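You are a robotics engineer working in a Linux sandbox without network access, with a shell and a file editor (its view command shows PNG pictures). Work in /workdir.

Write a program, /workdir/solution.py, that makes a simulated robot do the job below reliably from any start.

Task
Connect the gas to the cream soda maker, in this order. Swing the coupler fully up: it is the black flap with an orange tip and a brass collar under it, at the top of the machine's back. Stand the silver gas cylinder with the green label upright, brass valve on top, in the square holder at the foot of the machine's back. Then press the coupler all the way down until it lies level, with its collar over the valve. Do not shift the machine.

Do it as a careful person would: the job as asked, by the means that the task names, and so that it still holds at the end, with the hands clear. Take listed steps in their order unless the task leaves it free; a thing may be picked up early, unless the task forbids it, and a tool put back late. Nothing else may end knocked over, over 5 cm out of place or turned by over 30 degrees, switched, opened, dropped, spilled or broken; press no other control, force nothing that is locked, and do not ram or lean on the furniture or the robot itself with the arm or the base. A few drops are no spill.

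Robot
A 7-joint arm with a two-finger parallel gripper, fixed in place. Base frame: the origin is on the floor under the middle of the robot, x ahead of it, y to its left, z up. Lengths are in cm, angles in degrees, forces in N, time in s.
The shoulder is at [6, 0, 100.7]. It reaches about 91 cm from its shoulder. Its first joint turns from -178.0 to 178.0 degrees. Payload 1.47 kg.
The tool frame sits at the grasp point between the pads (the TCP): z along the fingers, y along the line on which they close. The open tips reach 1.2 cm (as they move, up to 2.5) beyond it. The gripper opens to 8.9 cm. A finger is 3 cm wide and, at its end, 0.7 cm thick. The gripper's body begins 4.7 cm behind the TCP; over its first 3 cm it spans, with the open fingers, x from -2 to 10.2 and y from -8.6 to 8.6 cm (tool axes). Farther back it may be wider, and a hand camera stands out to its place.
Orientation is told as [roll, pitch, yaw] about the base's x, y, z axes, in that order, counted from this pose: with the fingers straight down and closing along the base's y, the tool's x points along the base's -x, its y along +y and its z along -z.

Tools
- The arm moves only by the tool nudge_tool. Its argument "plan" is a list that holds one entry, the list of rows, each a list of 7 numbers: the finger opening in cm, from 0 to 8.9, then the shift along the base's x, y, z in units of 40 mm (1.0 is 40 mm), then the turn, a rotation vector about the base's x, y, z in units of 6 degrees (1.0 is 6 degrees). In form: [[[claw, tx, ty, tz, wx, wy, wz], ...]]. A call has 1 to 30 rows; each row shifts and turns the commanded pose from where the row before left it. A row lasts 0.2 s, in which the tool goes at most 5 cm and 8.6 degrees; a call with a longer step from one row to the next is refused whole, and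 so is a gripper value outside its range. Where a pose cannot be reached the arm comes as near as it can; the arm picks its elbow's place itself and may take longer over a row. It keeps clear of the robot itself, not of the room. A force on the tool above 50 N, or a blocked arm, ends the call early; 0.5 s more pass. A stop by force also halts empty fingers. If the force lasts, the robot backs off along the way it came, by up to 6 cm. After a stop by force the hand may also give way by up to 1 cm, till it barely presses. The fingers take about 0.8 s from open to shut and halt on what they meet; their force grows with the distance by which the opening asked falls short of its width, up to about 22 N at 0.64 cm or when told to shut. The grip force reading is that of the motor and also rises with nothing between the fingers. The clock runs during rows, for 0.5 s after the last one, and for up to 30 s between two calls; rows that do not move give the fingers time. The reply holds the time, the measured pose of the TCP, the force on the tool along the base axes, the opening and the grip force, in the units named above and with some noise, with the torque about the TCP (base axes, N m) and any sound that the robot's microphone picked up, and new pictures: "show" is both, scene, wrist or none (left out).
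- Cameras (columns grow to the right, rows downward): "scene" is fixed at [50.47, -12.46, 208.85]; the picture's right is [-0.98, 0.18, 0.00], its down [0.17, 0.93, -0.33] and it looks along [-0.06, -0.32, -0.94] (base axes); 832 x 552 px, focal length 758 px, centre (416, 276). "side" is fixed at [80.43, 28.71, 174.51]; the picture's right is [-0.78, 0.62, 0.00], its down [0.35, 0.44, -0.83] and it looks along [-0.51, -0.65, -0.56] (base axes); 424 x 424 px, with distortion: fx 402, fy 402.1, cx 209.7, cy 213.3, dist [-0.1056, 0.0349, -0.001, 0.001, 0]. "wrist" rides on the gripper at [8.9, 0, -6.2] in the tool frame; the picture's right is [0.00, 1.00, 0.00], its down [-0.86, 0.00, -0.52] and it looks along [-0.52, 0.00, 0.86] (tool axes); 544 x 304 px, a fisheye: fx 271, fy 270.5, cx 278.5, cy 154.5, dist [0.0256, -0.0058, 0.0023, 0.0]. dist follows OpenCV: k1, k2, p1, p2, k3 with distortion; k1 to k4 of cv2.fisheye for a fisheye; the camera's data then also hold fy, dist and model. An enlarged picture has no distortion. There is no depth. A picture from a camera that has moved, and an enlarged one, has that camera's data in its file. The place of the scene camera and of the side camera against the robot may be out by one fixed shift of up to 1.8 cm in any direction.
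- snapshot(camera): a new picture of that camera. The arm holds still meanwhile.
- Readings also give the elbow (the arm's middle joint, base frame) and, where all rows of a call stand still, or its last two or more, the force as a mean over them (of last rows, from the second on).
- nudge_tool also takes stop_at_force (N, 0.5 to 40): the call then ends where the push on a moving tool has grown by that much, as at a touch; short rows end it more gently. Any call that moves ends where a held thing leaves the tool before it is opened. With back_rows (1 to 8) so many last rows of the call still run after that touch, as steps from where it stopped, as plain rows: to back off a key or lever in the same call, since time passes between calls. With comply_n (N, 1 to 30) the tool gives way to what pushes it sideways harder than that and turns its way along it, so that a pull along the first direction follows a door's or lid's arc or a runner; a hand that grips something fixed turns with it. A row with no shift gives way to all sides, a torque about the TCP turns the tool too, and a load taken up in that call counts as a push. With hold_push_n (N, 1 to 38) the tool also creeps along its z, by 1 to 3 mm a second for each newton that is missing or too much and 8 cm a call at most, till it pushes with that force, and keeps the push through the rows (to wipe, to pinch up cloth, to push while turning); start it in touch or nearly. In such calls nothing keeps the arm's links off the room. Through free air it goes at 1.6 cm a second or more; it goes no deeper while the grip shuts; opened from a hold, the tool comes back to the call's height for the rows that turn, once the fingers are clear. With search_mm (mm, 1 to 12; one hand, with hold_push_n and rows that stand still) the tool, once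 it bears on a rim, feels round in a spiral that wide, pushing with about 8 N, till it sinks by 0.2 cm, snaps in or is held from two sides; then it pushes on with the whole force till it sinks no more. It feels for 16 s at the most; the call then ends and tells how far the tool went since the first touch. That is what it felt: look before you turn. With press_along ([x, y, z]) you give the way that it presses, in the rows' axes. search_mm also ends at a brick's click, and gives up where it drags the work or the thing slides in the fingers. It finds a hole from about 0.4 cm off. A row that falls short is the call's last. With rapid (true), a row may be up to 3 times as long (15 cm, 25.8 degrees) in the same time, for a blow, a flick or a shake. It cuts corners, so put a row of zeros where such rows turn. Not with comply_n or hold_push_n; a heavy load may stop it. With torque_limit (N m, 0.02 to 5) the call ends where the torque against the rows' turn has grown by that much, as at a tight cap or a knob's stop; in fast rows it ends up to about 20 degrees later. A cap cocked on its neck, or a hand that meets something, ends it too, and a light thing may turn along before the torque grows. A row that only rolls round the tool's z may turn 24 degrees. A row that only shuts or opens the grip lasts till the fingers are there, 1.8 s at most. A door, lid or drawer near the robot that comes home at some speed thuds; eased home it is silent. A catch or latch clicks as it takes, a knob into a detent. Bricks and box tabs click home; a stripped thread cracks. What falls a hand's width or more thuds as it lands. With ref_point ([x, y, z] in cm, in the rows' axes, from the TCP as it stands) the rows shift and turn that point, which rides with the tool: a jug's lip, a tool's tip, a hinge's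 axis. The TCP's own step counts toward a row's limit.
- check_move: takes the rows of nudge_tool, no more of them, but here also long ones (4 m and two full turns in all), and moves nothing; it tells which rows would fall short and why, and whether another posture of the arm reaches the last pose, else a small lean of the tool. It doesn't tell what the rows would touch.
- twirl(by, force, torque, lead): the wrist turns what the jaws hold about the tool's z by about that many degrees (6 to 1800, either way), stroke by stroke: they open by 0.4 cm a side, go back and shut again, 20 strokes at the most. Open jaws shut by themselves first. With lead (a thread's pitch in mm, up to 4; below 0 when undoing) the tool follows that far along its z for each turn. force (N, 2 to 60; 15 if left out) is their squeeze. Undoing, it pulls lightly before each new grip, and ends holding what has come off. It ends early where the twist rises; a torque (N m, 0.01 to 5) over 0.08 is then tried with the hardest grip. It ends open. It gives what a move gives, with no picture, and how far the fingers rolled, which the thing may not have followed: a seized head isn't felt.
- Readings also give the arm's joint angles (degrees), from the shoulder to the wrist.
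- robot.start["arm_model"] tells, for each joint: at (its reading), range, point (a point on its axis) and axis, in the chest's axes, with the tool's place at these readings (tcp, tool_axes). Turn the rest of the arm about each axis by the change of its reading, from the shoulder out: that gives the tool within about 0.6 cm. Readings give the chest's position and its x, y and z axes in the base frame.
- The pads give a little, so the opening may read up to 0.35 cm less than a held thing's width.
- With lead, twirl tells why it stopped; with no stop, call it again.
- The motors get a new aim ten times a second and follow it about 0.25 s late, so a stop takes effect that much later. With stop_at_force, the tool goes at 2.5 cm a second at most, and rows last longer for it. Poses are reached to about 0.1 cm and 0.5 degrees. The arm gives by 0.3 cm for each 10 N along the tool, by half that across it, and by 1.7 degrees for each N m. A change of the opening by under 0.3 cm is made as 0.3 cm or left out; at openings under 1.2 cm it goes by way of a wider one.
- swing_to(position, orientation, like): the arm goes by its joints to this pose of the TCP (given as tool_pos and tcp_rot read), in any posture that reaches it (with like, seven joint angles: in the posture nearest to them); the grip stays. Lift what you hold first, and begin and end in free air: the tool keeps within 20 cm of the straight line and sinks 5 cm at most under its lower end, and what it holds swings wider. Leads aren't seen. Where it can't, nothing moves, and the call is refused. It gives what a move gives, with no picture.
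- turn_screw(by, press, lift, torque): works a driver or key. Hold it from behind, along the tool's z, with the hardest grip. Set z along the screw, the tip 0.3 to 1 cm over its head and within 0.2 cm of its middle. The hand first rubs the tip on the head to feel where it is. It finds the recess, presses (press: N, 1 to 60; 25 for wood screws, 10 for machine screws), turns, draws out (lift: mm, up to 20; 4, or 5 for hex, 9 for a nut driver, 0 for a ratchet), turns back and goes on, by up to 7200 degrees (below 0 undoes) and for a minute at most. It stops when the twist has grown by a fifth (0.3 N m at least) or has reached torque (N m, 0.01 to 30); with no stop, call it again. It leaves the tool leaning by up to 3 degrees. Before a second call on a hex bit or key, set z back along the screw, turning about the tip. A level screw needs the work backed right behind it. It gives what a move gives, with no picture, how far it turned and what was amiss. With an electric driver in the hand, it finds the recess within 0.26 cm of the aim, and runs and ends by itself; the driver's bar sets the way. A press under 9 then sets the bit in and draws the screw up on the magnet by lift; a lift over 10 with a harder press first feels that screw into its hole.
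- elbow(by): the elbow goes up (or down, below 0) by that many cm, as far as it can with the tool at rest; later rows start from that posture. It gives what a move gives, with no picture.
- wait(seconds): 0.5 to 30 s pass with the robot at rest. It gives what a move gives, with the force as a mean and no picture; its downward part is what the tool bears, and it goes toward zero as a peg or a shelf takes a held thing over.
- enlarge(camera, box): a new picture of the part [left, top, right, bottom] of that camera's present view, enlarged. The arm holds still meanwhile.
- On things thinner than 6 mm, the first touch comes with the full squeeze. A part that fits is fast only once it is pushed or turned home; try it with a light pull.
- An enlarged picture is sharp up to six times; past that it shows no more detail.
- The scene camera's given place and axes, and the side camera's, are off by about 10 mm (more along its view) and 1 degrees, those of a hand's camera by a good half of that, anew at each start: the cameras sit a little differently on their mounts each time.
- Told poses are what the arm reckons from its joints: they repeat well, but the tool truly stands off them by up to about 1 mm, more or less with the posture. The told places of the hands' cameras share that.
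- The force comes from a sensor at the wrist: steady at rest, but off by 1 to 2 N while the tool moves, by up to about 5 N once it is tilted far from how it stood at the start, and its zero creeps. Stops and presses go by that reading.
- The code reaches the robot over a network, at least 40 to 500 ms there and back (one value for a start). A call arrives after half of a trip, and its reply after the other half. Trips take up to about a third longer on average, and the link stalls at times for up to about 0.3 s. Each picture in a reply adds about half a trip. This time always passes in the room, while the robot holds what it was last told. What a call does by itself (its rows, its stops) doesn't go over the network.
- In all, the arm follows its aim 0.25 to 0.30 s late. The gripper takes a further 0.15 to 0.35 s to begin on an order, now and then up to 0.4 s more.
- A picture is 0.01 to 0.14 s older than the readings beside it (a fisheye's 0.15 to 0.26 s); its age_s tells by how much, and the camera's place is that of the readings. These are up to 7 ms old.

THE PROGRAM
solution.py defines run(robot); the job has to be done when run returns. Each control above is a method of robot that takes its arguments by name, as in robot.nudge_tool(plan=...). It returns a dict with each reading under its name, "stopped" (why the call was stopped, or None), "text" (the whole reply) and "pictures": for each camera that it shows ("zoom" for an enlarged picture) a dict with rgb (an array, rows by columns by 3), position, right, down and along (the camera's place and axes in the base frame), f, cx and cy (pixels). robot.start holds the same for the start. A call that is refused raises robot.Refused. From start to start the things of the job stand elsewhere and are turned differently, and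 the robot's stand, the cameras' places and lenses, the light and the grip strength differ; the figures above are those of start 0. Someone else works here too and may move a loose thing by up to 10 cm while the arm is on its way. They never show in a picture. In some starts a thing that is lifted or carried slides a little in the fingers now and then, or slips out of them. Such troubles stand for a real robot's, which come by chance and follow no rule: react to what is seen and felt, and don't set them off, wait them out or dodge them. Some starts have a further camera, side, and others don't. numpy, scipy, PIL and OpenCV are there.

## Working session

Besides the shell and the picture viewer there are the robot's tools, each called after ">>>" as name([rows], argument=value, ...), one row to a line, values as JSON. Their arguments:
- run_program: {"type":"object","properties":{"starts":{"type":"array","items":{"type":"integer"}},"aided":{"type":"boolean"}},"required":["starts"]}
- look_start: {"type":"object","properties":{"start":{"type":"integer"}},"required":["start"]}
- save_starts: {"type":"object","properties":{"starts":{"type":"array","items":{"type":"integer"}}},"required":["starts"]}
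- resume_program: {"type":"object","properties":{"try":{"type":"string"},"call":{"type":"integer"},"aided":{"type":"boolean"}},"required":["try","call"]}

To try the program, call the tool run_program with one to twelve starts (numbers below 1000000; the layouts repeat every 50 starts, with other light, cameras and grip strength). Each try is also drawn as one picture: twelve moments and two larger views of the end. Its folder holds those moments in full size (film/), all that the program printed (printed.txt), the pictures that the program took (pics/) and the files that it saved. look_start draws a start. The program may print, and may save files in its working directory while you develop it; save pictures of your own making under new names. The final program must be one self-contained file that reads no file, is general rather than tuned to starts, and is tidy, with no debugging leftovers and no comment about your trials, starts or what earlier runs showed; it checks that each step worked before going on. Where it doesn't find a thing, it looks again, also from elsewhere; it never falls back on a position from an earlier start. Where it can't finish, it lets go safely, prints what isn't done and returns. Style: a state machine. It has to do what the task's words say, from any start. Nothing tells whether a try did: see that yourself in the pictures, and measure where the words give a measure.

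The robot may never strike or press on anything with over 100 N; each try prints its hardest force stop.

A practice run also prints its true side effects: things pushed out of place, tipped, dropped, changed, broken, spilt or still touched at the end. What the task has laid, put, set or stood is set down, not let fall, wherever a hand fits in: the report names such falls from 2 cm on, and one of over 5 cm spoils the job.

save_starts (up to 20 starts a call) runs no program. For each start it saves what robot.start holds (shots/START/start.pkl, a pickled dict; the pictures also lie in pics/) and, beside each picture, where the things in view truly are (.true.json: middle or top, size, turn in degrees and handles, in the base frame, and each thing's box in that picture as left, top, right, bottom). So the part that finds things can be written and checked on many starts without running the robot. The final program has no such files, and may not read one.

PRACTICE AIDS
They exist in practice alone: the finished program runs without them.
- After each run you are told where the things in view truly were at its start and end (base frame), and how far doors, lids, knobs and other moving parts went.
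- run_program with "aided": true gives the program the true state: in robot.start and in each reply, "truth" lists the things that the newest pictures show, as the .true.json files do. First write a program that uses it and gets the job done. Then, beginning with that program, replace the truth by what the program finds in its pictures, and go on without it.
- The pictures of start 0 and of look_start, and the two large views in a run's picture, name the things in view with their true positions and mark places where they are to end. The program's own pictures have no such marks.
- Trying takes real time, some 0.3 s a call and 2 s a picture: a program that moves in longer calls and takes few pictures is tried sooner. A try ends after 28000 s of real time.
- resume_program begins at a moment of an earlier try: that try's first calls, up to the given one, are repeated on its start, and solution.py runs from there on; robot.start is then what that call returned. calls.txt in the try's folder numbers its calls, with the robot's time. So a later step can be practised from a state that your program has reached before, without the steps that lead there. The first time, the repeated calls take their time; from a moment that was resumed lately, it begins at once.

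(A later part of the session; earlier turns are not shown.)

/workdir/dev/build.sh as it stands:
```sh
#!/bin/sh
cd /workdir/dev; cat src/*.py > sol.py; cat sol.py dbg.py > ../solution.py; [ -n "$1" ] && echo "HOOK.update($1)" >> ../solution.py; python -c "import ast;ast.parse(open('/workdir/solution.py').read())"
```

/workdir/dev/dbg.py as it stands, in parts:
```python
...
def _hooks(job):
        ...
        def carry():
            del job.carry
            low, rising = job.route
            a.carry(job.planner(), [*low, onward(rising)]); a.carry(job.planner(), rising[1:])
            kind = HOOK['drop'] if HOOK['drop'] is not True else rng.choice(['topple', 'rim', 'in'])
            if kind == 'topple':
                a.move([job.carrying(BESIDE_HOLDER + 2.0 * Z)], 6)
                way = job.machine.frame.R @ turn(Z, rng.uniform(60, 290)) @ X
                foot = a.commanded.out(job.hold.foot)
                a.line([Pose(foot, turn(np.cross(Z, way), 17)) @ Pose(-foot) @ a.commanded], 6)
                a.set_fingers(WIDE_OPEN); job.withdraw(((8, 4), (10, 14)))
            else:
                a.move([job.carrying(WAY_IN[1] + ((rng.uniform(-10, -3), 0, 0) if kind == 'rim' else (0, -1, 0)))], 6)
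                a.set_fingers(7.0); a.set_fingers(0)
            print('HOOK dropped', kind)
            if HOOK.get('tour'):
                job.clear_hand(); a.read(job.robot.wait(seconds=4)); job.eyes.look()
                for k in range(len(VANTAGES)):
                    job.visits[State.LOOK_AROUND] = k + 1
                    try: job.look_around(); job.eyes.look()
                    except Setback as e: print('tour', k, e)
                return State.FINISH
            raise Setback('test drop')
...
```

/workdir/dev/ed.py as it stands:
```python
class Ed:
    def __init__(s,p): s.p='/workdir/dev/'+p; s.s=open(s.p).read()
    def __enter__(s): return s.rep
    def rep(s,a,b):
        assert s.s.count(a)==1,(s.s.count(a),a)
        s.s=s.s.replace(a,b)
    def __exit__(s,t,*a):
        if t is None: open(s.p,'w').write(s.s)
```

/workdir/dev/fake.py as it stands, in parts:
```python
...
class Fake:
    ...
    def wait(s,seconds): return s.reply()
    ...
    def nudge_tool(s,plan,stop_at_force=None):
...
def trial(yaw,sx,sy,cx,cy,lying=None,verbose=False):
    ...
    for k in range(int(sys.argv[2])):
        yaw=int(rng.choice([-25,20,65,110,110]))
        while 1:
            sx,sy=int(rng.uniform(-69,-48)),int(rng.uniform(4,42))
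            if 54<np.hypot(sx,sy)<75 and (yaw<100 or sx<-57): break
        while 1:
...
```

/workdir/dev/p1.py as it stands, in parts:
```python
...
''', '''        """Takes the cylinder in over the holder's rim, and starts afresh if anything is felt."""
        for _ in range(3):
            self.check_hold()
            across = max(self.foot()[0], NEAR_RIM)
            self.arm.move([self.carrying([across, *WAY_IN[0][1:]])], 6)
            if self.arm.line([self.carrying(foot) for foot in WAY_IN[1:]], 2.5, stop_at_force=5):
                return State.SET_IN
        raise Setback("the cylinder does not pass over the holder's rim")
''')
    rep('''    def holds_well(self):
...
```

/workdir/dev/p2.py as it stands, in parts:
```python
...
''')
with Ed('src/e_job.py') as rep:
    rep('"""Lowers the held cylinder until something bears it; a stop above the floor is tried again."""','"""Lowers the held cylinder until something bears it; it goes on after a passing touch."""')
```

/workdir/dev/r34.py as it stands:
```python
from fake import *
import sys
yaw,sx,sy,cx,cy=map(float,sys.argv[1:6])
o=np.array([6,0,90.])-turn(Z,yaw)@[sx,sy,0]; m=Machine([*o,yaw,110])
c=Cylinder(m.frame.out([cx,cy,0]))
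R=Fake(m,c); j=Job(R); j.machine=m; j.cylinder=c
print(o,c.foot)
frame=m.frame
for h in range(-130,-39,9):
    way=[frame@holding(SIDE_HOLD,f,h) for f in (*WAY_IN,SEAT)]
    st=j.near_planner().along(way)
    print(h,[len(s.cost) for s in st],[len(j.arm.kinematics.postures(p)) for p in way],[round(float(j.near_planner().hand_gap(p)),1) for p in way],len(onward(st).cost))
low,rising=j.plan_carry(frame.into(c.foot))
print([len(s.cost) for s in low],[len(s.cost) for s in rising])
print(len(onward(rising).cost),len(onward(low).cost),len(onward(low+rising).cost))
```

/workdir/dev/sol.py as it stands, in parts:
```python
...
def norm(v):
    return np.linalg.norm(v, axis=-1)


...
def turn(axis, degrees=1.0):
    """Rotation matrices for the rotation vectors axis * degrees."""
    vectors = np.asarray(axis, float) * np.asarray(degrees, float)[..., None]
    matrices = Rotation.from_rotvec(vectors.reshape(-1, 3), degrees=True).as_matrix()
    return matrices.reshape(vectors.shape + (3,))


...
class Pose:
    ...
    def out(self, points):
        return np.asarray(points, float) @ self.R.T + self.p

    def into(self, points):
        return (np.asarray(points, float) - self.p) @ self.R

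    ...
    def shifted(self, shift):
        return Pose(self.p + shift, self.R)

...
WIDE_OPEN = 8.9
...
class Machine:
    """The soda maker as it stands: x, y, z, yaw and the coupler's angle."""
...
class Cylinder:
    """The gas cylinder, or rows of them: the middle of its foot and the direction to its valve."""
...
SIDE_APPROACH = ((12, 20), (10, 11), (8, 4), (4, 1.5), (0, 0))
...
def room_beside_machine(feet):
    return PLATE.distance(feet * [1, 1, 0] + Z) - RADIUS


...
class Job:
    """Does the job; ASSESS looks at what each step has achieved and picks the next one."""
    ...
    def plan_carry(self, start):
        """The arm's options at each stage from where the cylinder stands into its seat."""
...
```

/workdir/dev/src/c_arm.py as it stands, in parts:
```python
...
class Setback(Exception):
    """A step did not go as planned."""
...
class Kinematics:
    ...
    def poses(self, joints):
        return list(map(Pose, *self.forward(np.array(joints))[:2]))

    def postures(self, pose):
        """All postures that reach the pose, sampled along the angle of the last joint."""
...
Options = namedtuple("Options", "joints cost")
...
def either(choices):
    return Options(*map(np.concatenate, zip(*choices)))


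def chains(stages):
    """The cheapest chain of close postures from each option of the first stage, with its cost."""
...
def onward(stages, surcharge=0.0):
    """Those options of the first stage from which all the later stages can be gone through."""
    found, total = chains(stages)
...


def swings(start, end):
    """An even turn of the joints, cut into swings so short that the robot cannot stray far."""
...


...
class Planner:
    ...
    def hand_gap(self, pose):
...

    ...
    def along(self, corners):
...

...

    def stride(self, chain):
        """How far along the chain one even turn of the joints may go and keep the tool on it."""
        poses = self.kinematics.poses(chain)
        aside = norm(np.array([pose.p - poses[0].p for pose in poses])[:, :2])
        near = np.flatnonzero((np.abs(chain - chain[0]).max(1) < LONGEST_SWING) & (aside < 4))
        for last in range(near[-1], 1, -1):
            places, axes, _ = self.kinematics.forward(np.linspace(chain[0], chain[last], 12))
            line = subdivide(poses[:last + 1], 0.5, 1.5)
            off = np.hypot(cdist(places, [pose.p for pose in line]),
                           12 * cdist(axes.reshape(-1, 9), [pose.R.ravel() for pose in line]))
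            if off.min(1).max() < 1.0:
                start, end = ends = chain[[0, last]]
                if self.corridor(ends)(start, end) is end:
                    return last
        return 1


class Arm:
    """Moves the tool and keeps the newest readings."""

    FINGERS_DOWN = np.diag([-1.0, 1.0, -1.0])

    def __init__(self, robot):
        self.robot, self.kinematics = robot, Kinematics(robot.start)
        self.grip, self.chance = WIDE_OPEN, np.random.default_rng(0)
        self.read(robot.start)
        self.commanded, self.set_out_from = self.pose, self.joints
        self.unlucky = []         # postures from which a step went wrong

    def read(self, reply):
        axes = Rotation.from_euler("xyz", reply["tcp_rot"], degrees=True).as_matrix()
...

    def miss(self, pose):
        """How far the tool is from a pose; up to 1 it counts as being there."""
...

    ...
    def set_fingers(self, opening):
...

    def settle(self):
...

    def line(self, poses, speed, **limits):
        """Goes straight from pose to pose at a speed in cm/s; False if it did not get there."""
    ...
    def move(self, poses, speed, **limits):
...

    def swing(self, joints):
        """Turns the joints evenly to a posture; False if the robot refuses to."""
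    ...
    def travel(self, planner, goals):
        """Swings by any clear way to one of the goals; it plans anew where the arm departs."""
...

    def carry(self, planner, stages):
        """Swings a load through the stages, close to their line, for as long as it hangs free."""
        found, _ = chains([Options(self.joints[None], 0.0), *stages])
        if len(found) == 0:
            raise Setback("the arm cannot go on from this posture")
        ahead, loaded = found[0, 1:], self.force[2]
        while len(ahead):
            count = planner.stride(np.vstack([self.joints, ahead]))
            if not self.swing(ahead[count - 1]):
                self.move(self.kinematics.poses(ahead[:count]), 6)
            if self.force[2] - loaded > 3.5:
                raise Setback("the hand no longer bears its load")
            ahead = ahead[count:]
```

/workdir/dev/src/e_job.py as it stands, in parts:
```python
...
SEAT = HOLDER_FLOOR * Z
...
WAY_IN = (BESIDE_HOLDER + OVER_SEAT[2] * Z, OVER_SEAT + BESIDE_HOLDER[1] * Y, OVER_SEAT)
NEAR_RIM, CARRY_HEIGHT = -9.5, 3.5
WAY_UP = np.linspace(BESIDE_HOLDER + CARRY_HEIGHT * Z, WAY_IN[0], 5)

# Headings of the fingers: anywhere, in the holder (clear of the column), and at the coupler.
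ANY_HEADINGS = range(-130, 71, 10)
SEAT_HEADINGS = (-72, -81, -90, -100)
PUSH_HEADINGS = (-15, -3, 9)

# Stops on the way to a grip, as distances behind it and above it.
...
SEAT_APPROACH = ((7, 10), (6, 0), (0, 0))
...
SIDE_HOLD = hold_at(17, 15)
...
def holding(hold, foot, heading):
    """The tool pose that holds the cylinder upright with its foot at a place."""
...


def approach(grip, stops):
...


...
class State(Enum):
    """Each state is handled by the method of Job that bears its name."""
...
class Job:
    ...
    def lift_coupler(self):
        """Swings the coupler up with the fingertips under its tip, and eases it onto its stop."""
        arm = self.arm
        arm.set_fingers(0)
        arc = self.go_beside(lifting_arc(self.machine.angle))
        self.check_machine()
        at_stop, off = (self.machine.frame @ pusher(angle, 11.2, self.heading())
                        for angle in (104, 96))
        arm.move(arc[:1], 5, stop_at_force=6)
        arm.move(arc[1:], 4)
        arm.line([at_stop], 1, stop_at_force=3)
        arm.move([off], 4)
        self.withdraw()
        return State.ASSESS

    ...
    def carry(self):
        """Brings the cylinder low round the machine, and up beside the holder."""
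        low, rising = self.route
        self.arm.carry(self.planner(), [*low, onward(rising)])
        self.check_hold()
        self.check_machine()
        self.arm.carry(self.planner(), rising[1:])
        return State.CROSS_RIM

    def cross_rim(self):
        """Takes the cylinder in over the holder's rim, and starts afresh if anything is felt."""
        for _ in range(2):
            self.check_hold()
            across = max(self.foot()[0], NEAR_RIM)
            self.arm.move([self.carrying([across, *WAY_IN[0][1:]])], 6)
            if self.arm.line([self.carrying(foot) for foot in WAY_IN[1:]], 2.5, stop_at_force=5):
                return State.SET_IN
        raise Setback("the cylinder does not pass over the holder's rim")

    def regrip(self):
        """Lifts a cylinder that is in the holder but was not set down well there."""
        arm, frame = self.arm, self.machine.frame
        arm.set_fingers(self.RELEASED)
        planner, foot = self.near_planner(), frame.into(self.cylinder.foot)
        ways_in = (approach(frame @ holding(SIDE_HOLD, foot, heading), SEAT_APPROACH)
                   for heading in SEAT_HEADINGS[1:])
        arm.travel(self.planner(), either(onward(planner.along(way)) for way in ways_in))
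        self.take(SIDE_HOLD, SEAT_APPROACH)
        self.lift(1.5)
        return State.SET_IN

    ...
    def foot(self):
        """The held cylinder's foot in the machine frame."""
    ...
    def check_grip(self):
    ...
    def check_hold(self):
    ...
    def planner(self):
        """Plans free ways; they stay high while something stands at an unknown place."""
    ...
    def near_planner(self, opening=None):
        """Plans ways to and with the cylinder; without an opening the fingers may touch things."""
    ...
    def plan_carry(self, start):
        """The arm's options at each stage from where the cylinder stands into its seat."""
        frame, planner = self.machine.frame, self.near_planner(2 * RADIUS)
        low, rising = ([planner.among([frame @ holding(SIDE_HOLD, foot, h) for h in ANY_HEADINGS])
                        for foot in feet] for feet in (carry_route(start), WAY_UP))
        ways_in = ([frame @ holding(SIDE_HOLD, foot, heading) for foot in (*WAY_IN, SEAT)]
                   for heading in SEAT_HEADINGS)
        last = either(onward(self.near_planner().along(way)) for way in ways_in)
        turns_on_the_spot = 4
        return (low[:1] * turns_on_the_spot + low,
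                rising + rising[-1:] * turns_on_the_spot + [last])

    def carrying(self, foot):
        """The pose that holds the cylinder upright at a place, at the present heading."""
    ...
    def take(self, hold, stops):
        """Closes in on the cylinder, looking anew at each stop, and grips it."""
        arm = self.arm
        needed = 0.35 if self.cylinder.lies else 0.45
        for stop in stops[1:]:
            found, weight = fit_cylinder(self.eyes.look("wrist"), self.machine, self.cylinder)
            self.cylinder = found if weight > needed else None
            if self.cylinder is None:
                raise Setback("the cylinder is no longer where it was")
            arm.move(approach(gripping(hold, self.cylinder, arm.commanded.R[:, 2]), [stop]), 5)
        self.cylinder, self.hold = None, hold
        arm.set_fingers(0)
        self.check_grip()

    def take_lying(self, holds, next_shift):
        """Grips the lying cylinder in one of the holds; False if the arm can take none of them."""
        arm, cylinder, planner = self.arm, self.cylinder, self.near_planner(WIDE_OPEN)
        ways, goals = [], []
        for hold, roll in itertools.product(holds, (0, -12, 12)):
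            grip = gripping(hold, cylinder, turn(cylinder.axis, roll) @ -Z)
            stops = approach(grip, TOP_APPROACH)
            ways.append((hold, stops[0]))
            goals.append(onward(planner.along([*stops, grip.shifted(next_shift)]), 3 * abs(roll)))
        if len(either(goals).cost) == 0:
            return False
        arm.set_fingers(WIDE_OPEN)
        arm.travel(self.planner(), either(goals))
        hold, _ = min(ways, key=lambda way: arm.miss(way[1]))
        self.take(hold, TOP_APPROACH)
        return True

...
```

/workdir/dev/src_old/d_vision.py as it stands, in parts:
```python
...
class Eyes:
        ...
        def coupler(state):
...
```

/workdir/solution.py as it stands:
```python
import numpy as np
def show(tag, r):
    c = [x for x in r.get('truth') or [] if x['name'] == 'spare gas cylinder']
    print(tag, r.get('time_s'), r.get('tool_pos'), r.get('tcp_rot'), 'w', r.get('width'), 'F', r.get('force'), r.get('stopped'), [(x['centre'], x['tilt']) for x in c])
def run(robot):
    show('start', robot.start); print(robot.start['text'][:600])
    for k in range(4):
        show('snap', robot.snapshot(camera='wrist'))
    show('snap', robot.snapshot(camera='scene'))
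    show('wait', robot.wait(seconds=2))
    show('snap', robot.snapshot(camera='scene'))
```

```bash
cd /workdir/runs; grep -h "no longer bears\|slid out\|not in the fingers\|did not come up\|slipped out" 02[5-9]*/printed.txt 03*/printed.txt | sort | uniq -c; for d in 02[79]* 030* 031*; do [ -f $d/full.txt ] && grep -q "no longer bears" $d/full.txt && { echo == $d; grep -B3 -A8 -m1 "no longer bears" $d/full.txt | grep -v "fit \|evidence" | cut -c1-170; }; done | head -70
```

```text
      7 Setback in CARRY: the hand no longer bears its load
      3 Setback in CROSS_RIM: the cylinder has slid out of its place in the fingers
      4 Setback in PICK_UP: the cylinder did not come up with the hand
      3 Setback in REGRIP: the cylinder did not come up with the hand
      2 Setback in SET_IN: the cylinder has slid out of its place in the fingers
      1 Setback in SET_IN: the cylinder is not in the fingers
== 027_start107
   #66 swing t=98.1 [-17.51  -3.34  20.5 ] [  45   34 -100  122  -51   51  105] gap 10.6 F [ -0.3  -0.2 -10.6] T [ 0.01 -0.1   0.  ] w 5.97 off-like 0   
   #67 swing t=99.1 [-16.05  -0.89  20.52] [  55   36 -108  128  -54   42  104] gap 10.6 F [ -0.6  -0.4 -10.2] T [ 0.09 -0.12 -0.02] w 5.97 off-like 1   
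   #68 swing t=100.1 [-14.59   1.55  20.89] [  61   40 -115  133  -55   30  102] gap 10.2 F [-2.1  0.2  3.2] T [0.12 0.06 0.02] w 6.0 off-like 4   
Setback in CARRY: the hand no longer bears its load
== recover
   #69 wait t=101.1 [-14.52   1.6   20.89] [  61   40 -114  133  -55   30  102] gap 10.2 F [-1.8 -0.2  3.1] T [0.11 0.08 0.01] w 6.0   
   #70 pic 22 wrist true cyl [-14.78   1.18  14.99] tilt 5 in hand [-5.61  0.29  1.86]
== 030_start159
== carry
   #73 swing t=120.9 [-23.29 -29.07  20.49] [ 10  46 -97 120 -45   8  95] gap 9.1 F [  0.2  -0.1 -10. ] T [ 0.11 -0.02 -0.06] w 5.88 off-like 3   
   #74 swing t=122.1 [-22.65 -26.41  21.03] [ 18  36 -98 119 -62  19 106] gap 10.3 F [-2.1 -0.5  2.2] T [ 0.11  0.18 -0.07] w 5.96 off-like 1   
Setback in CARRY: the hand no longer bears its load
== recover
   #75 wait t=123.2 [-22.57 -26.37  21.05] [ 18  36 -98 119 -62  19 106] gap 10.3 F [-2.2 -0.3  2.9] T [ 0.06  0.26 -0.08] w 5.96   
   #76 pic 29 wrist true cyl [-22.65 -28.11  15.16] tilt 1 in hand [-5.26  0.04  3.17]
```

```bash
cd /workdir/dev; cat > probe.py <<'E'
import numpy as np
from scipy.spatial.transform import Rotation
P={}
def show(tag, r):
    if r.get('tool_pos') is not None: P['p']=np.array(r['tool_pos']); P['R']=Rotation.from_euler('xyz',r['tcp_rot'],degrees=True).as_matrix()@np.diag([-1.,1,-1])
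    c = [x for x in r.get('truth') or [] if x['name'] == 'spare gas cylinder']
    print(tag, r.get('time_s'), r.get('tool_pos'), 'w', r.get('width'), r.get('grip_force'), 'F', r.get('force'), (r.get('stopped') or '')[:20], [(x['centre'], x['tilt'], ((np.array(x['centre'])-P['p'])@P['R']).round(1).tolist()) for x in c])
def run(robot):
    show('start', robot.start); print(robot.start['tcp_rot'])
    d=np.array([49.49, -1.73, 110.65])-P['p']
    for k in range(8):
        r=robot.nudge_tool(plan=[[[0,*(d/4/4).tolist(),0,0,0]]],show='wrist'); show('mv',r)
        if r['stopped'] or r['force'][2]>-6: break
    for k in range(3):
        show('snap', robot.snapshot(camera='wrist'))
    show('wait', robot.wait(seconds=1))
    show('snap', robot.snapshot(camera='scene'))
E
cp probe.py ../solution.py
```

```text
(no output)
```

>>> resume_program(try="032_start32", call=81, aided=true)

```text
start 32: the program ran to its end; ended at 147 s after 6 calls; force stops 0; side effects: cylinder is still touched; picture: runs/034_start32/film.png
truly, at the start (base frame, cm): gas cylinder coupler middle [64.0, 0.9, 124.2], turned to -3.0 degrees (shut -3.0, open 110.0); spare gas cylinder middle [39.6, -15.0, 105.0], turned 61.0 degrees; gas cylinder bay top [63.8, 1.7, 92.0], turned 20.0 degrees; soda maker gas button middle [68.0, -10.0, 125.4], slid to -0.0 (shut 0.0, open 0.4); soda maker clamp middle [68.2, -10.6, 117.7], slid to 0.02 (shut 0.0, open 3.8); soda maker middle [66.1, -4.8, 107.5], turned 20.0 degrees
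truly, at the end (base frame, cm): gas cylinder coupler middle [66.2, -5.1, 131.5], turned to 110.0 degrees (shut -3.0, open 110.0); spare gas cylinder middle [48.4, -4.0, 105.0], turned 83.0 degrees; gas cylinder bay top [63.8, 1.7, 92.0], turned 20.0 degrees; soda maker middle [66.1, -4.8, 107.5], turned 20.0 degrees; soda maker clamp middle [68.2, -10.6, 117.6], slid to 0.03 (shut 0.0, open 3.8); soda maker gas button middle [68.0, -10.0, 125.4], slid to -0.0 (shut 0.0, open 0.4); walnut middle [71.6, 21.5, 92.1], turned 24.0 degrees; walnut middle [76.2, 20.9, 92.1], turned -44.0 degrees; walnut middle [71.4, 26.5, 92.1], turned 119.0 degrees; notebook middle [41.5, 33.5, 90.6], turned -176.0 degrees; walnut middle [74.9, 24.6, 92.1], turned -1.0 degrees
truly, parts that move: gas cylinder coupler turns from -3 (shut) to 110 (open) degrees: -3 at the start, -3 to 110 on the way, 110 at the end; soda maker gas button slides from 0 (shut) to 4 (open) mm: -0 at the start, -0 to -0 on the way, -0 at the end; soda maker clamp slides from 0 (shut) to 38 (open) mm: 0.2 at the start, 0.2 to 0.3 on the way, 0.3 at the end
start 141.6 [47.74, -4.02, 110.52] w 5.88 27.2 F [0.4, 0.0, -10.4]  [([47.9, -4.5, 106.0], 1, [-4.2, -0.0, 1.7])]
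[1.0, 75.0, 111.1]
mv 142.6 [48.22, -3.43, 110.79] w 6.01 2.1 F [-2.0, -0.3, 0.8]  [([48.4, -4.0, 105.0], 0, [-5.4, 0.0, 2.1])]
snap None None w None None F None  [([48.4, -4.0, 105.0], 0, [-5.4, 0.0, 2.1])]
snap None None w None None F None  [([48.4, -4.0, 105.0], 0, [-5.4, 0.0, 2.1])]
snap None None w None None F None  [([48.4, -4.0, 105.0], 0, [-5.4, 0.0, 2.1])]
wait 145.9 [48.16, -3.45, 110.77] w 5.88 27.3 F [-1.1, -1.1, 2.5]  [([48.4, -4.0, 105.0], 0, [-5.4, -0.0, 2.1])]
snap None None w None None F None  [([48.4, -4.0, 105.0], 0, [-5.4, -0.0, 2.1])]
```

```bash
cd /workdir/dev; python - <<'E'
s=open('probe.py').read()
a=s.index("    d=np.array"); b=s.index("    for k in range(3)")
s=s[:a]+"""    d=np.array([49.49, -1.73, 110.65])-P['p'] if P['p'][0]<48 and P['p'][1]<-3 else np.array([0,0,11.5])
    n=int(np.linalg.norm(d)/.5)+1
    r=robot.nudge_tool(plan=[[[0,*(d/4/n).tolist(),0,0,0]]*n],show='wrist',stop_at_force=4); show('mv',r); print(r['stopped'])
"""+s[b:]
s=s.replace("range(3)","range(1)")
open('probe.py','w').write(s)
E
cp probe.py ../solution.py; grep -n "^9[012] " /workdir/runs/029_start123/calls.txt; grep -n "^6[678] " /workdir/runs/026_start104/calls.txt
```

```text
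90:90 138.5 s enlarge
91:91 138.7 s enlarge
92:92 140.9 s swing_to
66:66 108.4 s enlarge
67:67 109.0 s enlarge
68:68 111.3 s swing_to
```

>>> resume_program(try="032_start32", call=81, aided=true)

```text
start 32: the program ran to its end; ended at 146 s after 4 calls; force stops 0; side effects: cylinder is still touched; picture: runs/035_start32/film.png
truly, at the start (base frame, cm): gas cylinder coupler middle [64.0, 0.9, 124.2], turned to -3.0 degrees (shut -3.0, open 110.0); spare gas cylinder middle [39.6, -15.0, 105.0], turned 61.0 degrees; gas cylinder bay top [63.8, 1.7, 92.0], turned 20.0 degrees; soda maker gas button middle [68.0, -10.0, 125.4], slid to -0.0 (shut 0.0, open 0.4); soda maker clamp middle [68.2, -10.6, 117.7], slid to 0.02 (shut 0.0, open 3.8); soda maker middle [66.1, -4.8, 107.5], turned 20.0 degrees
truly, at the end (base frame, cm): gas cylinder coupler middle [66.2, -5.1, 131.5], turned to 110.0 degrees (shut -3.0, open 110.0); spare gas cylinder middle [48.9, -3.3, 105.0], turned 83.0 degrees; gas cylinder bay top [63.8, 1.7, 92.0], turned 20.0 degrees; soda maker middle [66.1, -4.8, 107.5], turned 20.0 degrees; soda maker clamp middle [68.2, -10.6, 117.6], slid to 0.03 (shut 0.0, open 3.8); soda maker gas button middle [68.0, -10.0, 125.4], slid to -0.0 (shut 0.0, open 0.4); walnut middle [71.6, 21.5, 92.1], turned 24.0 degrees; walnut middle [76.2, 20.9, 92.1], turned -44.0 degrees; walnut middle [71.4, 26.5, 92.1], turned 119.0 degrees; notebook middle [41.5, 33.5, 90.6], turned -176.0 degrees; walnut middle [74.9, 24.6, 92.1], turned -1.0 degrees; walnut middle [78.9, 24.0, 92.1], turned 93.0 degrees; walnut middle [81.7, 21.4, 92.1], turned -172.0 degrees
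truly, parts that move: gas cylinder coupler turns from -3 (shut) to 110 (open) degrees: -3 at the start, -3 to 110 on the way, 110 at the end; soda maker gas button slides from 0 (shut) to 4 (open) mm: -0 at the start, -0 to -0 on the way, -0 at the end; soda maker clamp slides from 0 (shut) to 38 (open) mm: 0.2 at the start, 0.2 to 0.3 on the way, 0.3 at the end
start 141.6 [47.74, -4.02, 110.52] w 5.88 27.2 F [0.4, 0.0, -10.4]  [([47.9, -4.5, 106.0], 1, [-4.2, -0.0, 1.7])]
[1.0, 75.0, 111.1]
mv 143.4 [48.69, -2.74, 110.67] w 6.01 0.0 F [0.3, -0.1, -0.4] stopped in row 5: th [([48.9, -3.3, 105.0], 0, [-5.3, -0.0, 2.0])]
stopped in row 5: the force on the tool changed by as much as was asked; the commanded pose now lies on the row's line, as far along as the tool got
snap None None w None None F None  [([48.9, -3.3, 105.0], 0, [-5.3, -0.0, 2.0])]
wait 145.8 [48.68, -2.71, 110.64] w 5.88 28.2 F [0.9, 1.3, 1.1]  [([48.9, -3.3, 105.0], 0, [-5.3, -0.0, 2.0])]
snap None None w None None F None  [([48.9, -3.3, 105.0], 0, [-5.3, -0.0, 2.0])]
```

>>> resume_program(try="026_start104", call=67, aided=true)

```text
start 104: the program ran to its end; ended at 116 s after 4 calls; force stops 0; side effects: cylinder is still touched; picture: runs/036_start104/film.png
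truly, at the start (base frame, cm): gas cylinder coupler middle [44.6, 45.9, 124.2], turned to -3.0 degrees (shut -3.0, open 110.0); spare gas cylinder middle [40.3, 15.6, 105.0], turned 37.0 degrees; gas cylinder bay top [43.9, 46.3, 92.0], turned 65.0 degrees; soda maker gas button middle [55.2, 41.0, 125.4], slid to -0.0 (shut 0.0, open 0.4); soda maker clamp middle [55.8, 40.7, 117.7], slid to 0.02 (shut 0.0, open 3.8); soda maker middle [50.2, 43.3, 107.5], turned 65.0 degrees
truly, at the end (base frame, cm): gas cylinder coupler middle [50.5, 43.2, 131.5], turned to 110.0 degrees (shut -3.0, open 110.0); spare gas cylinder middle [36.9, 33.6, 105.0], turned 79.0 degrees; gas cylinder bay top [43.9, 46.3, 92.0], turned 65.0 degrees; soda maker middle [50.2, 43.3, 107.5], turned 65.0 degrees; soda maker clamp middle [55.8, 40.7, 117.6], slid to 0.03 (shut 0.0, open 3.8); soda maker gas button middle [55.2, 41.0, 125.4], slid to -0.0 (shut 0.0, open 0.4); walnut middle [35.4, 65.8, 92.1], turned 69.0 degrees; walnut middle [39.1, 68.7, 92.1], turned 1.0 degrees; walnut middle [31.8, 69.3, 92.1], turned 164.0 degrees; walnut middle [35.6, 70.4, 92.1], turned 44.0 degrees
truly, parts that move: gas cylinder coupler turns from -3 (shut) to 110 (open) degrees: -3 at the start, -3 to 110 on the way, 110 at the end; soda maker gas button slides from 0 (shut) to 4 (open) mm: -0 at the start, -0 to -0 on the way, -0 at the end; soda maker clamp slides from 0 (shut) to 38 (open) mm: 0.2 at the start, 0.2 to 0.3 on the way, 0.3 at the end
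start 109.0 [36.22, 33.69, 110.6] w 5.97 28.2 F [0.9, 1.7, -10.0]  [([36.7, 33.5, 108.5], 0, [-1.9, 0.1, 1.0])]
[0.4, 74.7, 165.7]
mv 113.2 [36.17, 33.69, 117.64] w 5.97 0.1 F [0.8, 2.1, 0.2] stopped in row 16: t [([36.9, 33.7, 105.0], 0, [-12.0, -0.1, 3.9])]
stopped in row 16: the force on the tool changed by as much as was asked; the commanded pose now lies on the row's line, as far along as the tool got
snap None None w None None F None  [([36.9, 33.7, 105.0], 0, [-12.0, -0.1, 3.9])]
wait 115.7 [36.18, 33.73, 117.46] w 3.81 28.2 F [1.1, 3.1, 2.8]  [([36.9, 33.6, 105.0], 1, [-11.9, -0.0, 3.9])]
snap None None w None None F None  [([36.9, 33.6, 105.0], 1, [-11.9, -0.0, 3.9])]
```

```bash
cd /workdir/dev; cp -r src src_032; PYTHONPATH=. python - <<'E'
from ed import Ed
with Ed('src/c_arm.py') as rep:
    s=open('src/c_arm.py').read()
    a=s.index("\n    def stride(self, chain):"); b=s.index("\n\nclass Arm:")
    rep(s[a:b],"")
    a=s.index("    def carry(self, planner, stages):")
    rep(s[a:].rstrip('\n'),'''    def bear(self, poses):
        """Takes a load through the poses, halting if its pull changes; False after such a halt."""
        load = self.force[2]
        if self.line(poses, 2.5, stop_at_force=5) or not self.halted:
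            return True
        self.settle()
        if self.force[2] - load > 3.5:
            raise Setback("the hand no longer bears its load")
        return False

    def carry(self, stages):
        """Bears a load from stage to stage, and keeps the arm to postures that lead on."""
        found, _ = chains([Options(self.joints[None], 0.0), *stages])
        if len(found) == 0:
            raise Setback("the arm cannot go on from this posture")
        load = self.force[2]
        for joints, pose in zip(found[0, 1:], self.kinematics.poses(found[0, 1:])):
            if self.miss(pose) > 1 and not any(self.bear([pose]) for _ in range(3)):
                raise Setback("something is in the load's way")
            if np.abs(self.joints - joints).max() > 8 or self.miss(pose) > 1:
                for posture in swings(self.joints, joints):
                    self.swing(posture)
            if self.force[2] - load > 5:
                raise Setback("the hand no longer bears its load")''')
E
grep -rh "stopped in\|fell short\|falls short" /workdir/runs/*/full.txt /workdir/runs/*/printed.txt | grep -o "stopped in row [0-9]*: .*\|[^(]*short.*" | sed 's/[0-9.]\+/N/g' | cut -c1-110 | sort | uniq -c | sort -rn | head -20
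```

```text
    208 stopped in row N: the force on the tool changed by as much as was aske 
    202 stopped in row N: the force on the tool changed by as much as was ask 
     30 stopped in row N: the force on the tool changed by as much as was asked; the commanded pose now lies on the ro
      4 it fell short)
      2 stopped in row N: the force on the tool passed its limit at N N (the readings are from after the stop); the co
      1 stopped in row N: the held thing left the tool; the commanded pose is now the measured one
      1 stopped in row N: the held thing left the tool; the commanded pose is  
      1 stopped in row N: the force on the tool changed by as much as was ask thud
      1 stopped in row N: th [([N, -N, N], N, [-N, -N, N])]
      1 stopped in row N: t [([N, N, N], N, [-N, -N, N])]
```

```bash
cd /workdir/dev; cat > ../solution.py <<'E'
def run(robot):
    for k in range(4):
        r=robot.nudge_tool(plan=[[[8.9,.6,0,.5,0,0,0]]*8],stop_at_force=5)
        print(r['tool_pos'],repr(r['stopped']),r['text'][-200:] if k==3 else '')
E
```

```text
(no output)
```

>>> resume_program(try="032_start34", call=1, aided=true)

```text
start 34: the program ran to its end; ended at 10 s after 4 calls; force stops 0; side effects: none; picture: runs/037_start34/film.png
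truly, at the start (base frame, cm): gas cylinder coupler middle [25.9, -69.0, 124.2], turned to -3.0 degrees (shut -3.0, open 110.0); spare gas cylinder middle [2.2, -48.0, 105.0], turned -18.0 degrees; gas cylinder bay top [26.7, -68.8, 92.0], turned -70.0 degrees
truly, at the end (base frame, cm): gas cylinder coupler middle [25.9, -69.0, 124.2], turned to -3.0 degrees (shut -3.0, open 110.0); spare gas cylinder middle [2.2, -48.0, 105.0], turned -18.0 degrees; gas cylinder bay top [26.7, -68.8, 92.0], turned -70.0 degrees
truly, parts that move: gas cylinder coupler turns from -3 (shut) to 110 (open) degrees: -3 at the start, -3 to -3 on the way, -3 at the end
[43.82, -7.37, 133.13] None 
[43.81, -7.37, 133.14] None 
[43.82, -7.37, 133.14] None 
[43.82, -7.37, 133.14] None shoulder); short by 3.1 cm and 0.0 degrees)
joints allow a turn about the tool's z of: [0.0, -350.0]
chest position: [0.01, 0.0, 100.71]
chest axes: [[1.0, 0.0, 0.0], [0.0, 1.0, 0.0], [0.0, 0.0, 1.0]]
```

```bash
cd /workdir/dev; PYTHONPATH=. python - <<'E'
from ed import Ed
s=open('src/c_arm.py').read()
with Ed('src/c_arm.py') as rep:
    a=s.index("    def bear(self, poses):")
    rep(s[a:].rstrip('\n'),'''    def grasp(self):
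        self.tare = self.force[2]
        self.set_fingers(0)

    def check_load(self):
        if self.tare - self.force[2] < 5:
            raise Setback("the hand does not bear the cylinder's weight")

    def bear(self, pose):
        """Takes a load toward a pose, halting to weigh it whenever the force changes."""
        for _ in range(3):
            self.line([pose], 2.5, stop_at_force=5)
            if not self.stopped:
                return
            self.settle()
            self.check_load()
        raise Setback("something is in the cylinder's way")

    def carry(self, stages):
        """Bears a load from stage to stage, and keeps the arm to postures that lead on."""
        found, _ = chains([Options(self.joints[None], 0.0), *stages])
        if len(found) == 0:
            raise Setback("the arm cannot go on from this posture")
        for joints, pose in zip(found[0, 1:], self.kinematics.poses(found[0, 1:])):
            if self.miss(pose) > 1:
                self.bear(pose)
            if self.miss(pose) > 1 or np.abs(self.joints - joints).max() > 8:
                for posture in swings(self.joints, joints):
                    self.swing(posture)
            self.check_load()''')
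    rep('''        self.unlucky = []         # postures from which a step went wrong
''','''        self.unlucky = []         # postures from which a step went wrong
        self.tare = 0.0           # the upward force on the empty hand before its latest grasp
''')
with Ed('src/e_job.py') as rep:
    rep("NEAR_RIM, CARRY_HEIGHT = -9.5, 3.5","CARRY_HEIGHT = 3.5")
    rep('''# Headings of the fingers: anywhere, in the holder (clear of the column), and at the coupler.
ANY_HEADINGS = range(-130, 71, 10)
SEAT_HEADINGS = (-72, -81, -90, -100)
PUSH_HEADINGS = (-15, -3, 9)
''','''# Headings of the fingers: anywhere, at the coupler, and in the holder. The last have a surcharge
# where they bring a finger near the column.
ANY_HEADINGS = range(-130, 71, 10)
PUSH_HEADINGS = (-15, -3, 9)
SEAT_HEADINGS = {-100: 0, -90: 0, -81: 0, -72: 30, -65: 200, -58: 500}
''')
    rep('''        self.arm.carry(self.planner(), [*low, onward(rising)])''','''        self.arm.carry([*low, onward(rising)])''')
    rep('''        self.arm.carry(self.planner(), rising[1:])''','''        self.arm.carry(rising[1:])''')
    rep('''        for _ in range(2):
            self.check_hold()
            across = max(self.foot()[0], NEAR_RIM)
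            self.arm.move([self.carrying([across, *WAY_IN[0][1:]])], 6)
            if self.arm.line([self.carrying(foot) for foot in WAY_IN[1:]], 2.5, stop_at_force=5):
                return State.SET_IN
''','''        for _ in range(3):
            self.check_hold()
            way = ([self.foot()[0], *WAY_IN[0][1:]], *WAY_IN[1:])
            if self.arm.line([self.carrying(foot) for foot in way], 2.5, stop_at_force=5):
                return State.SET_IN
            self.arm.settle()
            self.arm.check_load()
''')
    rep('''        ways_in = (approach(frame @ holding(SIDE_HOLD, foot, heading), SEAT_APPROACH)
                   for heading in SEAT_HEADINGS[1:])
        arm.travel(self.planner(), either(onward(planner.along(way)) for way in ways_in))
''','''        goals = []
        for heading, surcharge in SEAT_HEADINGS.items():
            stops = approach(frame @ holding(SIDE_HOLD, foot, heading), SEAT_APPROACH)
            goals.append(onward(planner.along(stops), 3 * surcharge))
        arm.travel(self.planner(), either(goals))
''')
    rep('''        ways_in = ([frame @ holding(SIDE_HOLD, foot, heading) for foot in (*WAY_IN, SEAT)]
                   for heading in SEAT_HEADINGS)
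        last = either(onward(self.near_planner().along(way)) for way in ways_in)
        turns_on_the_spot = 4
        return (low[:1] * turns_on_the_spot + low,
                rising + rising[-1:] * turns_on_the_spot + [last])
''','''        ways_in = []
        for heading, surcharge in SEAT_HEADINGS.items():
            way = [frame @ holding(SIDE_HOLD, foot, heading) for foot in (*WAY_IN, SEAT)]
            ways_in.append(onward(self.near_planner().along(way), surcharge))
        turns_on_the_spot = 4
        return (low[:1] * turns_on_the_spot + low,
                rising + rising[-1:] * turns_on_the_spot + [either(ways_in)])
''')
    rep('''        self.cylinder, self.hold = None, hold
        arm.set_fingers(0)
''','''        self.cylinder, self.hold = None, hold
        arm.grasp()
''')
    rep('''        arm = self.arm
        unloaded = arm.force[2]
        arm.move([arm.commanded.shifted(height * Z)], 5)
        self.check_grip()
        if unloaded - arm.force[2] < 4:
            raise Setback("the cylinder did not come up with the hand")
''','''        self.arm.move([self.arm.commanded.shifted(height * Z)], 5)
        self.check_grip()
        self.arm.check_load()
''')
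with Ed('dbg.py') as rep:
    rep("a.carry(job.planner(), [*low, onward(rising)]); a.carry(job.planner(), rising[1:])","a.carry([*low, onward(rising)]); a.carry(rising[1:])")
E
sh build.sh; OMP_NUM_THREADS=1 python -c "
from fake import *
trial(-70,-72,4,-28,-16)
trial(-70,-76,0,-28,-16)
trial(20,-58,9,-21,-11)"
```

```text
OK   (-70, -72, 4, -28, -16, None) calls 70 swung 501 9s  []
FAIL (-70, -76, 0, -28, -16, None) calls 31 swung 211 22s  ["Setback in PICK_UP: the place is out of the arm's reach", "Setback in PICK_UP: the place is out of the arm's reach"]
OK   (20, -58, 9, -21, -11, None) calls 66 swung 490 9s  []
```

```bash
cd /workdir/dev; sed -i 's/range(-130,-39,9)/(-81,-72,-65,-58,-52)/' r34.py; OMP_NUM_THREADS=1 python r34.py -70 -76 0 -28 -16;  OMP_NUM_THREADS=1 python r34.py -70 -74 0 -28 -16 | head -6
```

```text
[ 32.  -71.4  90. ] [  7.4 -50.6  90. ]
-81 [95, 38, 0, 0, 0, 0, 0, 0, 0, 0, 0, 0] [95, 0, 0, 0] [13.4, 7.2, 6.0, 6.1] 0
-72 [88, 102, 82, 0, 0, 0, 0, 0, 0, 0, 0, 0] [96, 0, 0, 0] [14.2, 7.0, 5.8, 5.9] 0
-65 [86, 87, 102, 85, 0, 0, 0, 0, 0, 0, 58, 70] [102, 0, 0, 73] [14.7, 6.8, 5.6, 5.6] 0
-58 [105, 85, 88, 101, 82, 0, 0, 73, 79, 80, 77, 77] [127, 0, 0, 102] [15.0, 6.6, 5.4, 5.3] 0
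-52 [115, 97, 86, 90, 102, 78, 85, 96, 92, 86, 86, 87] [138, 78, 85, 110] [15.2, 6.3, 5.1, 5.0] 77
[4987, 4987, 4987, 4987, 4987, 4946, 4749, 4511, 4386, 4449, 4563, 4491, 4367] [4367, 4306, 4219, 3950, 3597, 3597, 3597, 3597, 3597, 0]
0 4960 0
[ 31.3 -69.5  90. ] [  6.7 -48.7  90. ]
-81 [92, 87, 0, 0, 0, 0, 0, 0, 0, 0, 0, 0] [92, 0, 0, 0] [13.4, 7.2, 6.0, 6.1] 0
-72 [88, 91, 95, 73, 0, 0, 0, 0, 0, 0, 0, 0] [102, 0, 0, 0] [14.2, 7.0, 5.8, 5.9] 0
-65 [106, 84, 90, 96, 77, 0, 0, 0, 69, 81, 77, 75] [128, 0, 0, 92] [14.7, 6.8, 5.6, 5.6] 0
-58 [111, 98, 82, 88, 99, 76, 78, 87, 87, 85, 85, 82] [135, 76, 78, 106] [15.0, 6.6, 5.4, 5.3] 83
-52 [164, 108, 80, 86, 101, 98, 99, 93, 91, 91, 90, 92] [188, 98, 99, 115] [15.2, 6.3, 5.1, 5.0] 75
```

```bash
cd /workdir/dev; sed -i 's/-65: 200, -58: 500}/-65: 200, -58: 500, -52: 1000}/' src/e_job.py; sh build.sh; sed -i 's/rng.choice(\[-25,20,65,110,110\])/rng.choice([-115,-70,-70,-25,20,65,110,110])/; s/int(rng.uniform(-69,-48)),int(rng.uniform(4,42))/int(rng.uniform(-77,-46)),int(rng.uniform(-3,44))/; s/54<np.hypot(sx,sy)<75/53<np.hypot(sx,sy)<77/' fake.py; (OMP_NUM_THREADS=1 python fake.py 101 36 > f1.txt 2>&1 &  OMP_NUM_THREADS=1 python fake.py 102 36 > f2.txt 2>&1; wait); cat f1.txt f2.txt | grep -c "^OK"; cat f1.txt f2.txt | grep -v "^OK.*\[\]$" | cut -c1-220
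```

```text
70
OK   (110, -61, 22, -33, -4, None) calls 84 swung 693 7s  ['rows fell short [-1.8 -6.8 47.2] [175.   -5.5 -84.6  94.3  39.2   6.  -45.1]', 'Setback in LIFT_COUPLER: the hand was held up (it fell short)']
OK   (110, -64, 15, -33, -20, None) calls 82 swung 741 8s  ['rows fell short [-1.9 -8.1 47.1] [  85.6   35.   -35.2   26.7 -106.9  -54.1  138.4]', 'rows fell short [-1.9 -7.9 47.1] [ 89.   37.3 -52.6  27.2 -91.5 -57.8 13
OK   (110, -62, 23, -24, 0, None) calls 97 swung 970 8s  ['rows fell short [-1.8 -3.3 47. ] [175.   -7.6 -81.8  97.6  21.2   1.8 -29. ]', 'Setback in LIFT_COUPLER: the hand was held up (it fell short)']
FAIL (65, -60, 43, -17, -22, None) calls 81 swung 760 12s  ["Setback in PRESS_COUPLER: the place is out of the arm's reach", "Setback in PRESS_COUPLER: the place is out of the arm's reach"]
FAIL (-70, -54, 24, 7, -24, None) calls 38 swung 336 41s  ["Setback in PICK_UP: the place is out of the arm's reach", "Setback in PICK_UP: the place is out of the arm's reach"]
```

```bash
cd /workdir/dev; cat > r35.py <<'E'
from fake import *
import sys
yaw,sx,sy,cx,cy=map(float,sys.argv[1:6])
o=np.array([6,0,90.])-turn(Z,yaw)@[sx,sy,0]; m=Machine([*o,yaw,110])
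c=Cylinder(m.frame.out([cx,cy,0]))
R=Fake(m,c); j=Job(R); j.machine=m; j.cylinder=c
frame=m.frame; foot=frame.into(c.foot)
low,rising=j.plan_carry(foot)
print([len(s.cost) for s in low],[len(s.cost) for s in rising])
lifted=onward(low+rising); print(len(lifted.cost))
pl=j.near_planner(WIDE_OPEN)
for h in ANY_HEADINGS:
    stops=approach(frame@holding(SIDE_HOLD,foot,h),SIDE_APPROACH)
    st=pl.along(stops)
    print(h,[len(s.cost) for s in st],[len(j.arm.kinematics.postures(p)) for p in stops],[round(float(pl.hand_gap(p)),1) for p in stops],len(onward([*st,lifted]).cost))
E
OMP_NUM_THREADS=1 python r35.py -70 -54 24 7 -24 | sed -n '1,3p;11,23p'; grep -h "no longer where" /workdir/runs/02[6-9]*/printed.txt | wc -l
```

```text
[75, 75, 75, 75, 75, 167, 541, 933, 2214, 2628, 3225, 3535, 3624, 3852, 3864, 3592, 3419, 3549, 3166, 3329, 3821, 3930, 3850] [3850, 3939, 3962, 4045, 3821, 3821, 3821, 3821, 3821, 933]
65
-130 [0, 0, 0, 0, 0, 0, 0, 0, 0, 0, 0, 0] [0, 0, 0, 0, 0] [-5.5, -6.5, -6.5, -6.5, -6.5] 0
-50 [0, 0, 0, 0, 0, 0, 0, 0, 0, 0, 0, 0] [300, 452, 590, 590, 592] [-3.6, -6.1, -4.7, -3.5, -3.5] 0
-40 [0, 0, 0, 0, 0, 0, 0, 0, 0, 0, 0, 0] [346, 602, 572, 591, 589] [-2.1, -4.3, -4.7, -3.2, -3.5] 0
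-30 [0, 0, 0, 0, 0, 0, 0, 0, 0, 0, 0, 0] [324, 441, 563, 578, 585] [0.4, -4.2, -3.0, -3.1, -3.5] 0
-20 [198, 250, 0, 0, 0, 0, 0, 0, 0, 0, 0, 0] [225, 302, 449, 596, 603] [3.2, -3.9, -1.2, -1.8, -2.0] 0
-10 [103, 97, 0, 0, 0, 0, 0, 0, 0, 0, 0, 0] [121, 239, 279, 327, 205] [3.8, -2.5, -0.6, -0.3, -0.3] 0
0 [96, 93, 0, 0, 0, 0, 0, 0, 92, 122, 122, 118] [96, 108, 94, 135, 127] [4.7, -0.8, -0.0, 1.2, 1.3] 0
10 [83, 94, 98, 95, 0, 0, 0, 0, 93, 92, 90, 88] [83, 102, 103, 115, 107] [6.0, 0.6, 0.6, 2.1, 2.2] 0
20 [0, 0, 0, 0, 65, 77, 84, 81, 76, 75, 72, 66] [0, 65, 92, 92, 87] [7.7, 2.4, 1.9, 2.9, 3.1] 0
30 [0, 0, 0, 0, 0, 0, 0, 0, 0, 0, 0, 0] [0, 0, 0, 0, 0] [9.4, 4.3, 3.5, 4.0, 4.0] 0
40 [0, 0, 0, 0, 0, 0, 0, 0, 0, 0, 0, 0] [0, 0, 0, 0, 0] [11.2, 6.1, 5.2, 5.1, 4.7] 0
50 [0, 0, 0, 0, 0, 0, 0, 0, 0, 0, 0, 0] [0, 0, 0, 0, 0] [12.7, 7.9, 6.8, 6.1, 5.2] 0
60 [0, 0, 0, 0, 0, 0, 0, 0, 0, 0, 0, 0] [0, 0, 0, 0, 0] [10.3, 9.3, 8.3, 6.4, 4.5] 0
70 [0, 0, 0, 0, 0, 0, 0, 0, 0, 0, 0, 0] [0, 0, 0, 0, 0] [7.5, 6.8, 6.2, 4.9, 3.5] 0
0
```

```bash
cd /workdir/runs; for d in 026_start104 029_start123; do grep -m3 "true cyl" $d/full.txt | cut -c1-70 | head -1; grep -B8 -m1 "no longer where" $d/full.txt | grep "true cyl" | tail -1 | cut -c1-70; done; python - <<'E'
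import re,glob,numpy as np
for f in sorted(glob.glob('/workdir/runs/0[12][0-9]_*/full.txt')+glob.glob('/workdir/runs/03[01]_*/full.txt')):
    T=open(f).read()
    if '== pick_up' not in T or '== assess' not in T: continue
    pre=T.split('== pick_up')[0].split('== assess',1)[1]; pk=T.split('== pick_up')[1].split('==')[0]
    P=[np.array(x.split(),float) for x in re.findall(r'true cyl \[(.*?)\]',pre+pk)]
    if len(P)>1:
        d=np.array(P)-P[0]
        if np.abs(d[:,:2]).max()>1.5: print(f.split('/')[-2],P[0],P[-1])
E
```

```text
   #1 pic 0 scene true cyl [ 40.3  15.6 105. ] tilt 0 in hand [-8.16  
   #1 pic 0 scene true cyl [ 54.5 -29.  105. ] tilt 0 in hand [-21.96 
022_start17 [-13.95 -27.55  14.99] [-29.96  -8.47   2.99]
022_start18 [-18.77 -23.84  14.86] [-83.    -7.99 -87.14]
022_start21 [-32.39 -24.43  15.08] [-0.18  0.34 17.08]
022_start22 [-28.46 -12.05  14.96] [-4.18  1.2  26.96]
022_start23 [-19.28 -25.66  14.98] [-77.13  -1.89 -87.02]
022_start25 [-20.92 -23.23  14.8 ] [ 0.22 -0.12 16.8 ]
031_start174 [-29.12 -22.64  14.96] [-29.11 -22.66  14.96]
```

```bash
cd /workdir/dev; cat > f5.py <<'E'
from fake import *
L=[(-25,-65,10,-7,-28),(-25,-62,4,-1,-28),(-25,-58,29,-4,-29),(110,-62,30,-12,-24),(110,-69,27,-16,-33),(-25,-48,42,-15,-27)]
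k=int(sys.argv[1])
for yaw,sx,sy,cx,cy in L[k::2]:
    for a in (-120,-80,-40,0,40,80):
        x,y=(np.array([cx,cy])+9*(turn(Z,a)@X)[:2]).round().astype(int).tolist()
        if room_beside_machine(np.array([x,y,0.]))>1: trial(yaw,sx,sy,x,y)
E
(OMP_NUM_THREADS=1 python f5.py 0 > f1.txt 2>&1 &  OMP_NUM_THREADS=1 python f5.py 1 > f2.txt 2>&1; wait); cat f1.txt f2.txt | grep -c "^OK"; cat f1.txt f2.txt | grep -v "^OK.*\[\]$" | cut -c1-150
```

```text
27
```

```bash
cd /workdir/runs; python - <<'E'
import glob,pickle,numpy as np
n=0
for f in sorted(glob.glob('/workdir/runs/0[123][0-9]_*/log.pkl')):
    try: L=pickle.load(open(f,'rb'))
    except Exception: continue
    P=[];M=[]
    tr=[L['start'].get('truth')]
    for x in L['pics']:
        if x['state'] in('carry','cross_rim'): break
        tr.append(x['truth'])
    for t in tr:
        for x in t or []:
            if x['name']=='spare gas cylinder': P.append(x['centre'])
            if x['name']=='gas cylinder bay': M.append(x['top'])
    if not P: continue
    n+=1
    d=np.abs(np.array(P)-P[0])[:,:2].max(); m=np.abs(np.array(M)-M[0]).max() if M else 0
    if d>1 or m>1: print(f.split('/')[-2],round(d,1),round(m,1),P[0],P[-1])
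print(n)
E
```

```text
014_start22 30.9 0.0 [39.2, 11.8, 105.0] [40.2, 42.7, 107.0]
015_start1 31.4 0.0 [47.6, -54.7, 105.0] [60.5, -29.8, 107.0]
021_start10 18.4 0.0 [33.9, -53.0, 105.0] [33.8, -34.6, 93.0]
021_start11 31.3 0.0 [58.8, 4.2, 105.0] [48.4, 21.7, 105.0]
021_start12 50.8 0.0 [52.7, -39.5, 105.0] [51.3, -22.4, 105.0]
021_start15 29.1 0.0 [40.4, 65.7, 105.0] [32.6, 51.2, 105.0]
021_start9 13.8 0.0 [19.7, -60.8, 105.0] [33.5, -53.3, 93.0]
022_start14 25.7 0.0 [47.0, -20.7, 105.0] [43.4, 5.0, 93.0]
022_start17 21.6 0.0 [43.9, 65.1, 105.0] [31.5, 43.5, 93.0]
022_start18 51.6 0.1 [19.0, -64.6, 105.0] [-32.6, -23.2, 3.0]
022_start21 42.1 1.8 [45.5, 13.8, 105.0] [37.3, 55.1, 107.0]
022_start22 27.6 0.0 [39.2, 11.8, 105.0] [37.2, 39.3, 117.1]
022_start23 62.5 0.4 [54.5, -29.0, 105.0] [-8.0, -26.8, 3.0]
022_start24 23.2 0.0 [10.2, -52.0, 105.0] [33.3, -36.7, 105.0]
022_start25 28.9 0.0 [49.0, 24.4, 105.0] [36.9, 53.3, 107.0]
027_start107 26.4 0.0 [6.9, -60.7, 105.0] [32.6, -44.6, 105.0]
028_start110 26.6 0.0 [33.9, -53.0, 105.0] [60.5, -29.6, 107.0]
028_start111 27.7 0.0 [58.8, 4.2, 105.0] [44.4, 26.5, 105.0]
028_start113 63.7 0.1 [33.7, 39.6, 105.0] [26.0, -24.1, 3.0]
028_start114 36.0 0.0 [47.0, -20.7, 105.0] [54.8, 12.0, 105.0]
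028_start115 26.8 0.0 [40.4, 65.7, 105.0] [16.8, 54.4, 105.0]
028_start116 33.7 0.0 [44.4, 70.2, 105.0] [10.7, 63.0, 105.0]
028_start117 27.8 0.0 [43.9, 65.1, 105.0] [16.1, 58.4, 105.0]
028_start118 2.5 0.0 [19.0, -64.6, 105.0] [21.0, -62.1, 105.0]
030_start159 6.5 0.0 [19.7, -60.8, 105.0] [26.2, -54.7, 105.0]
108
```

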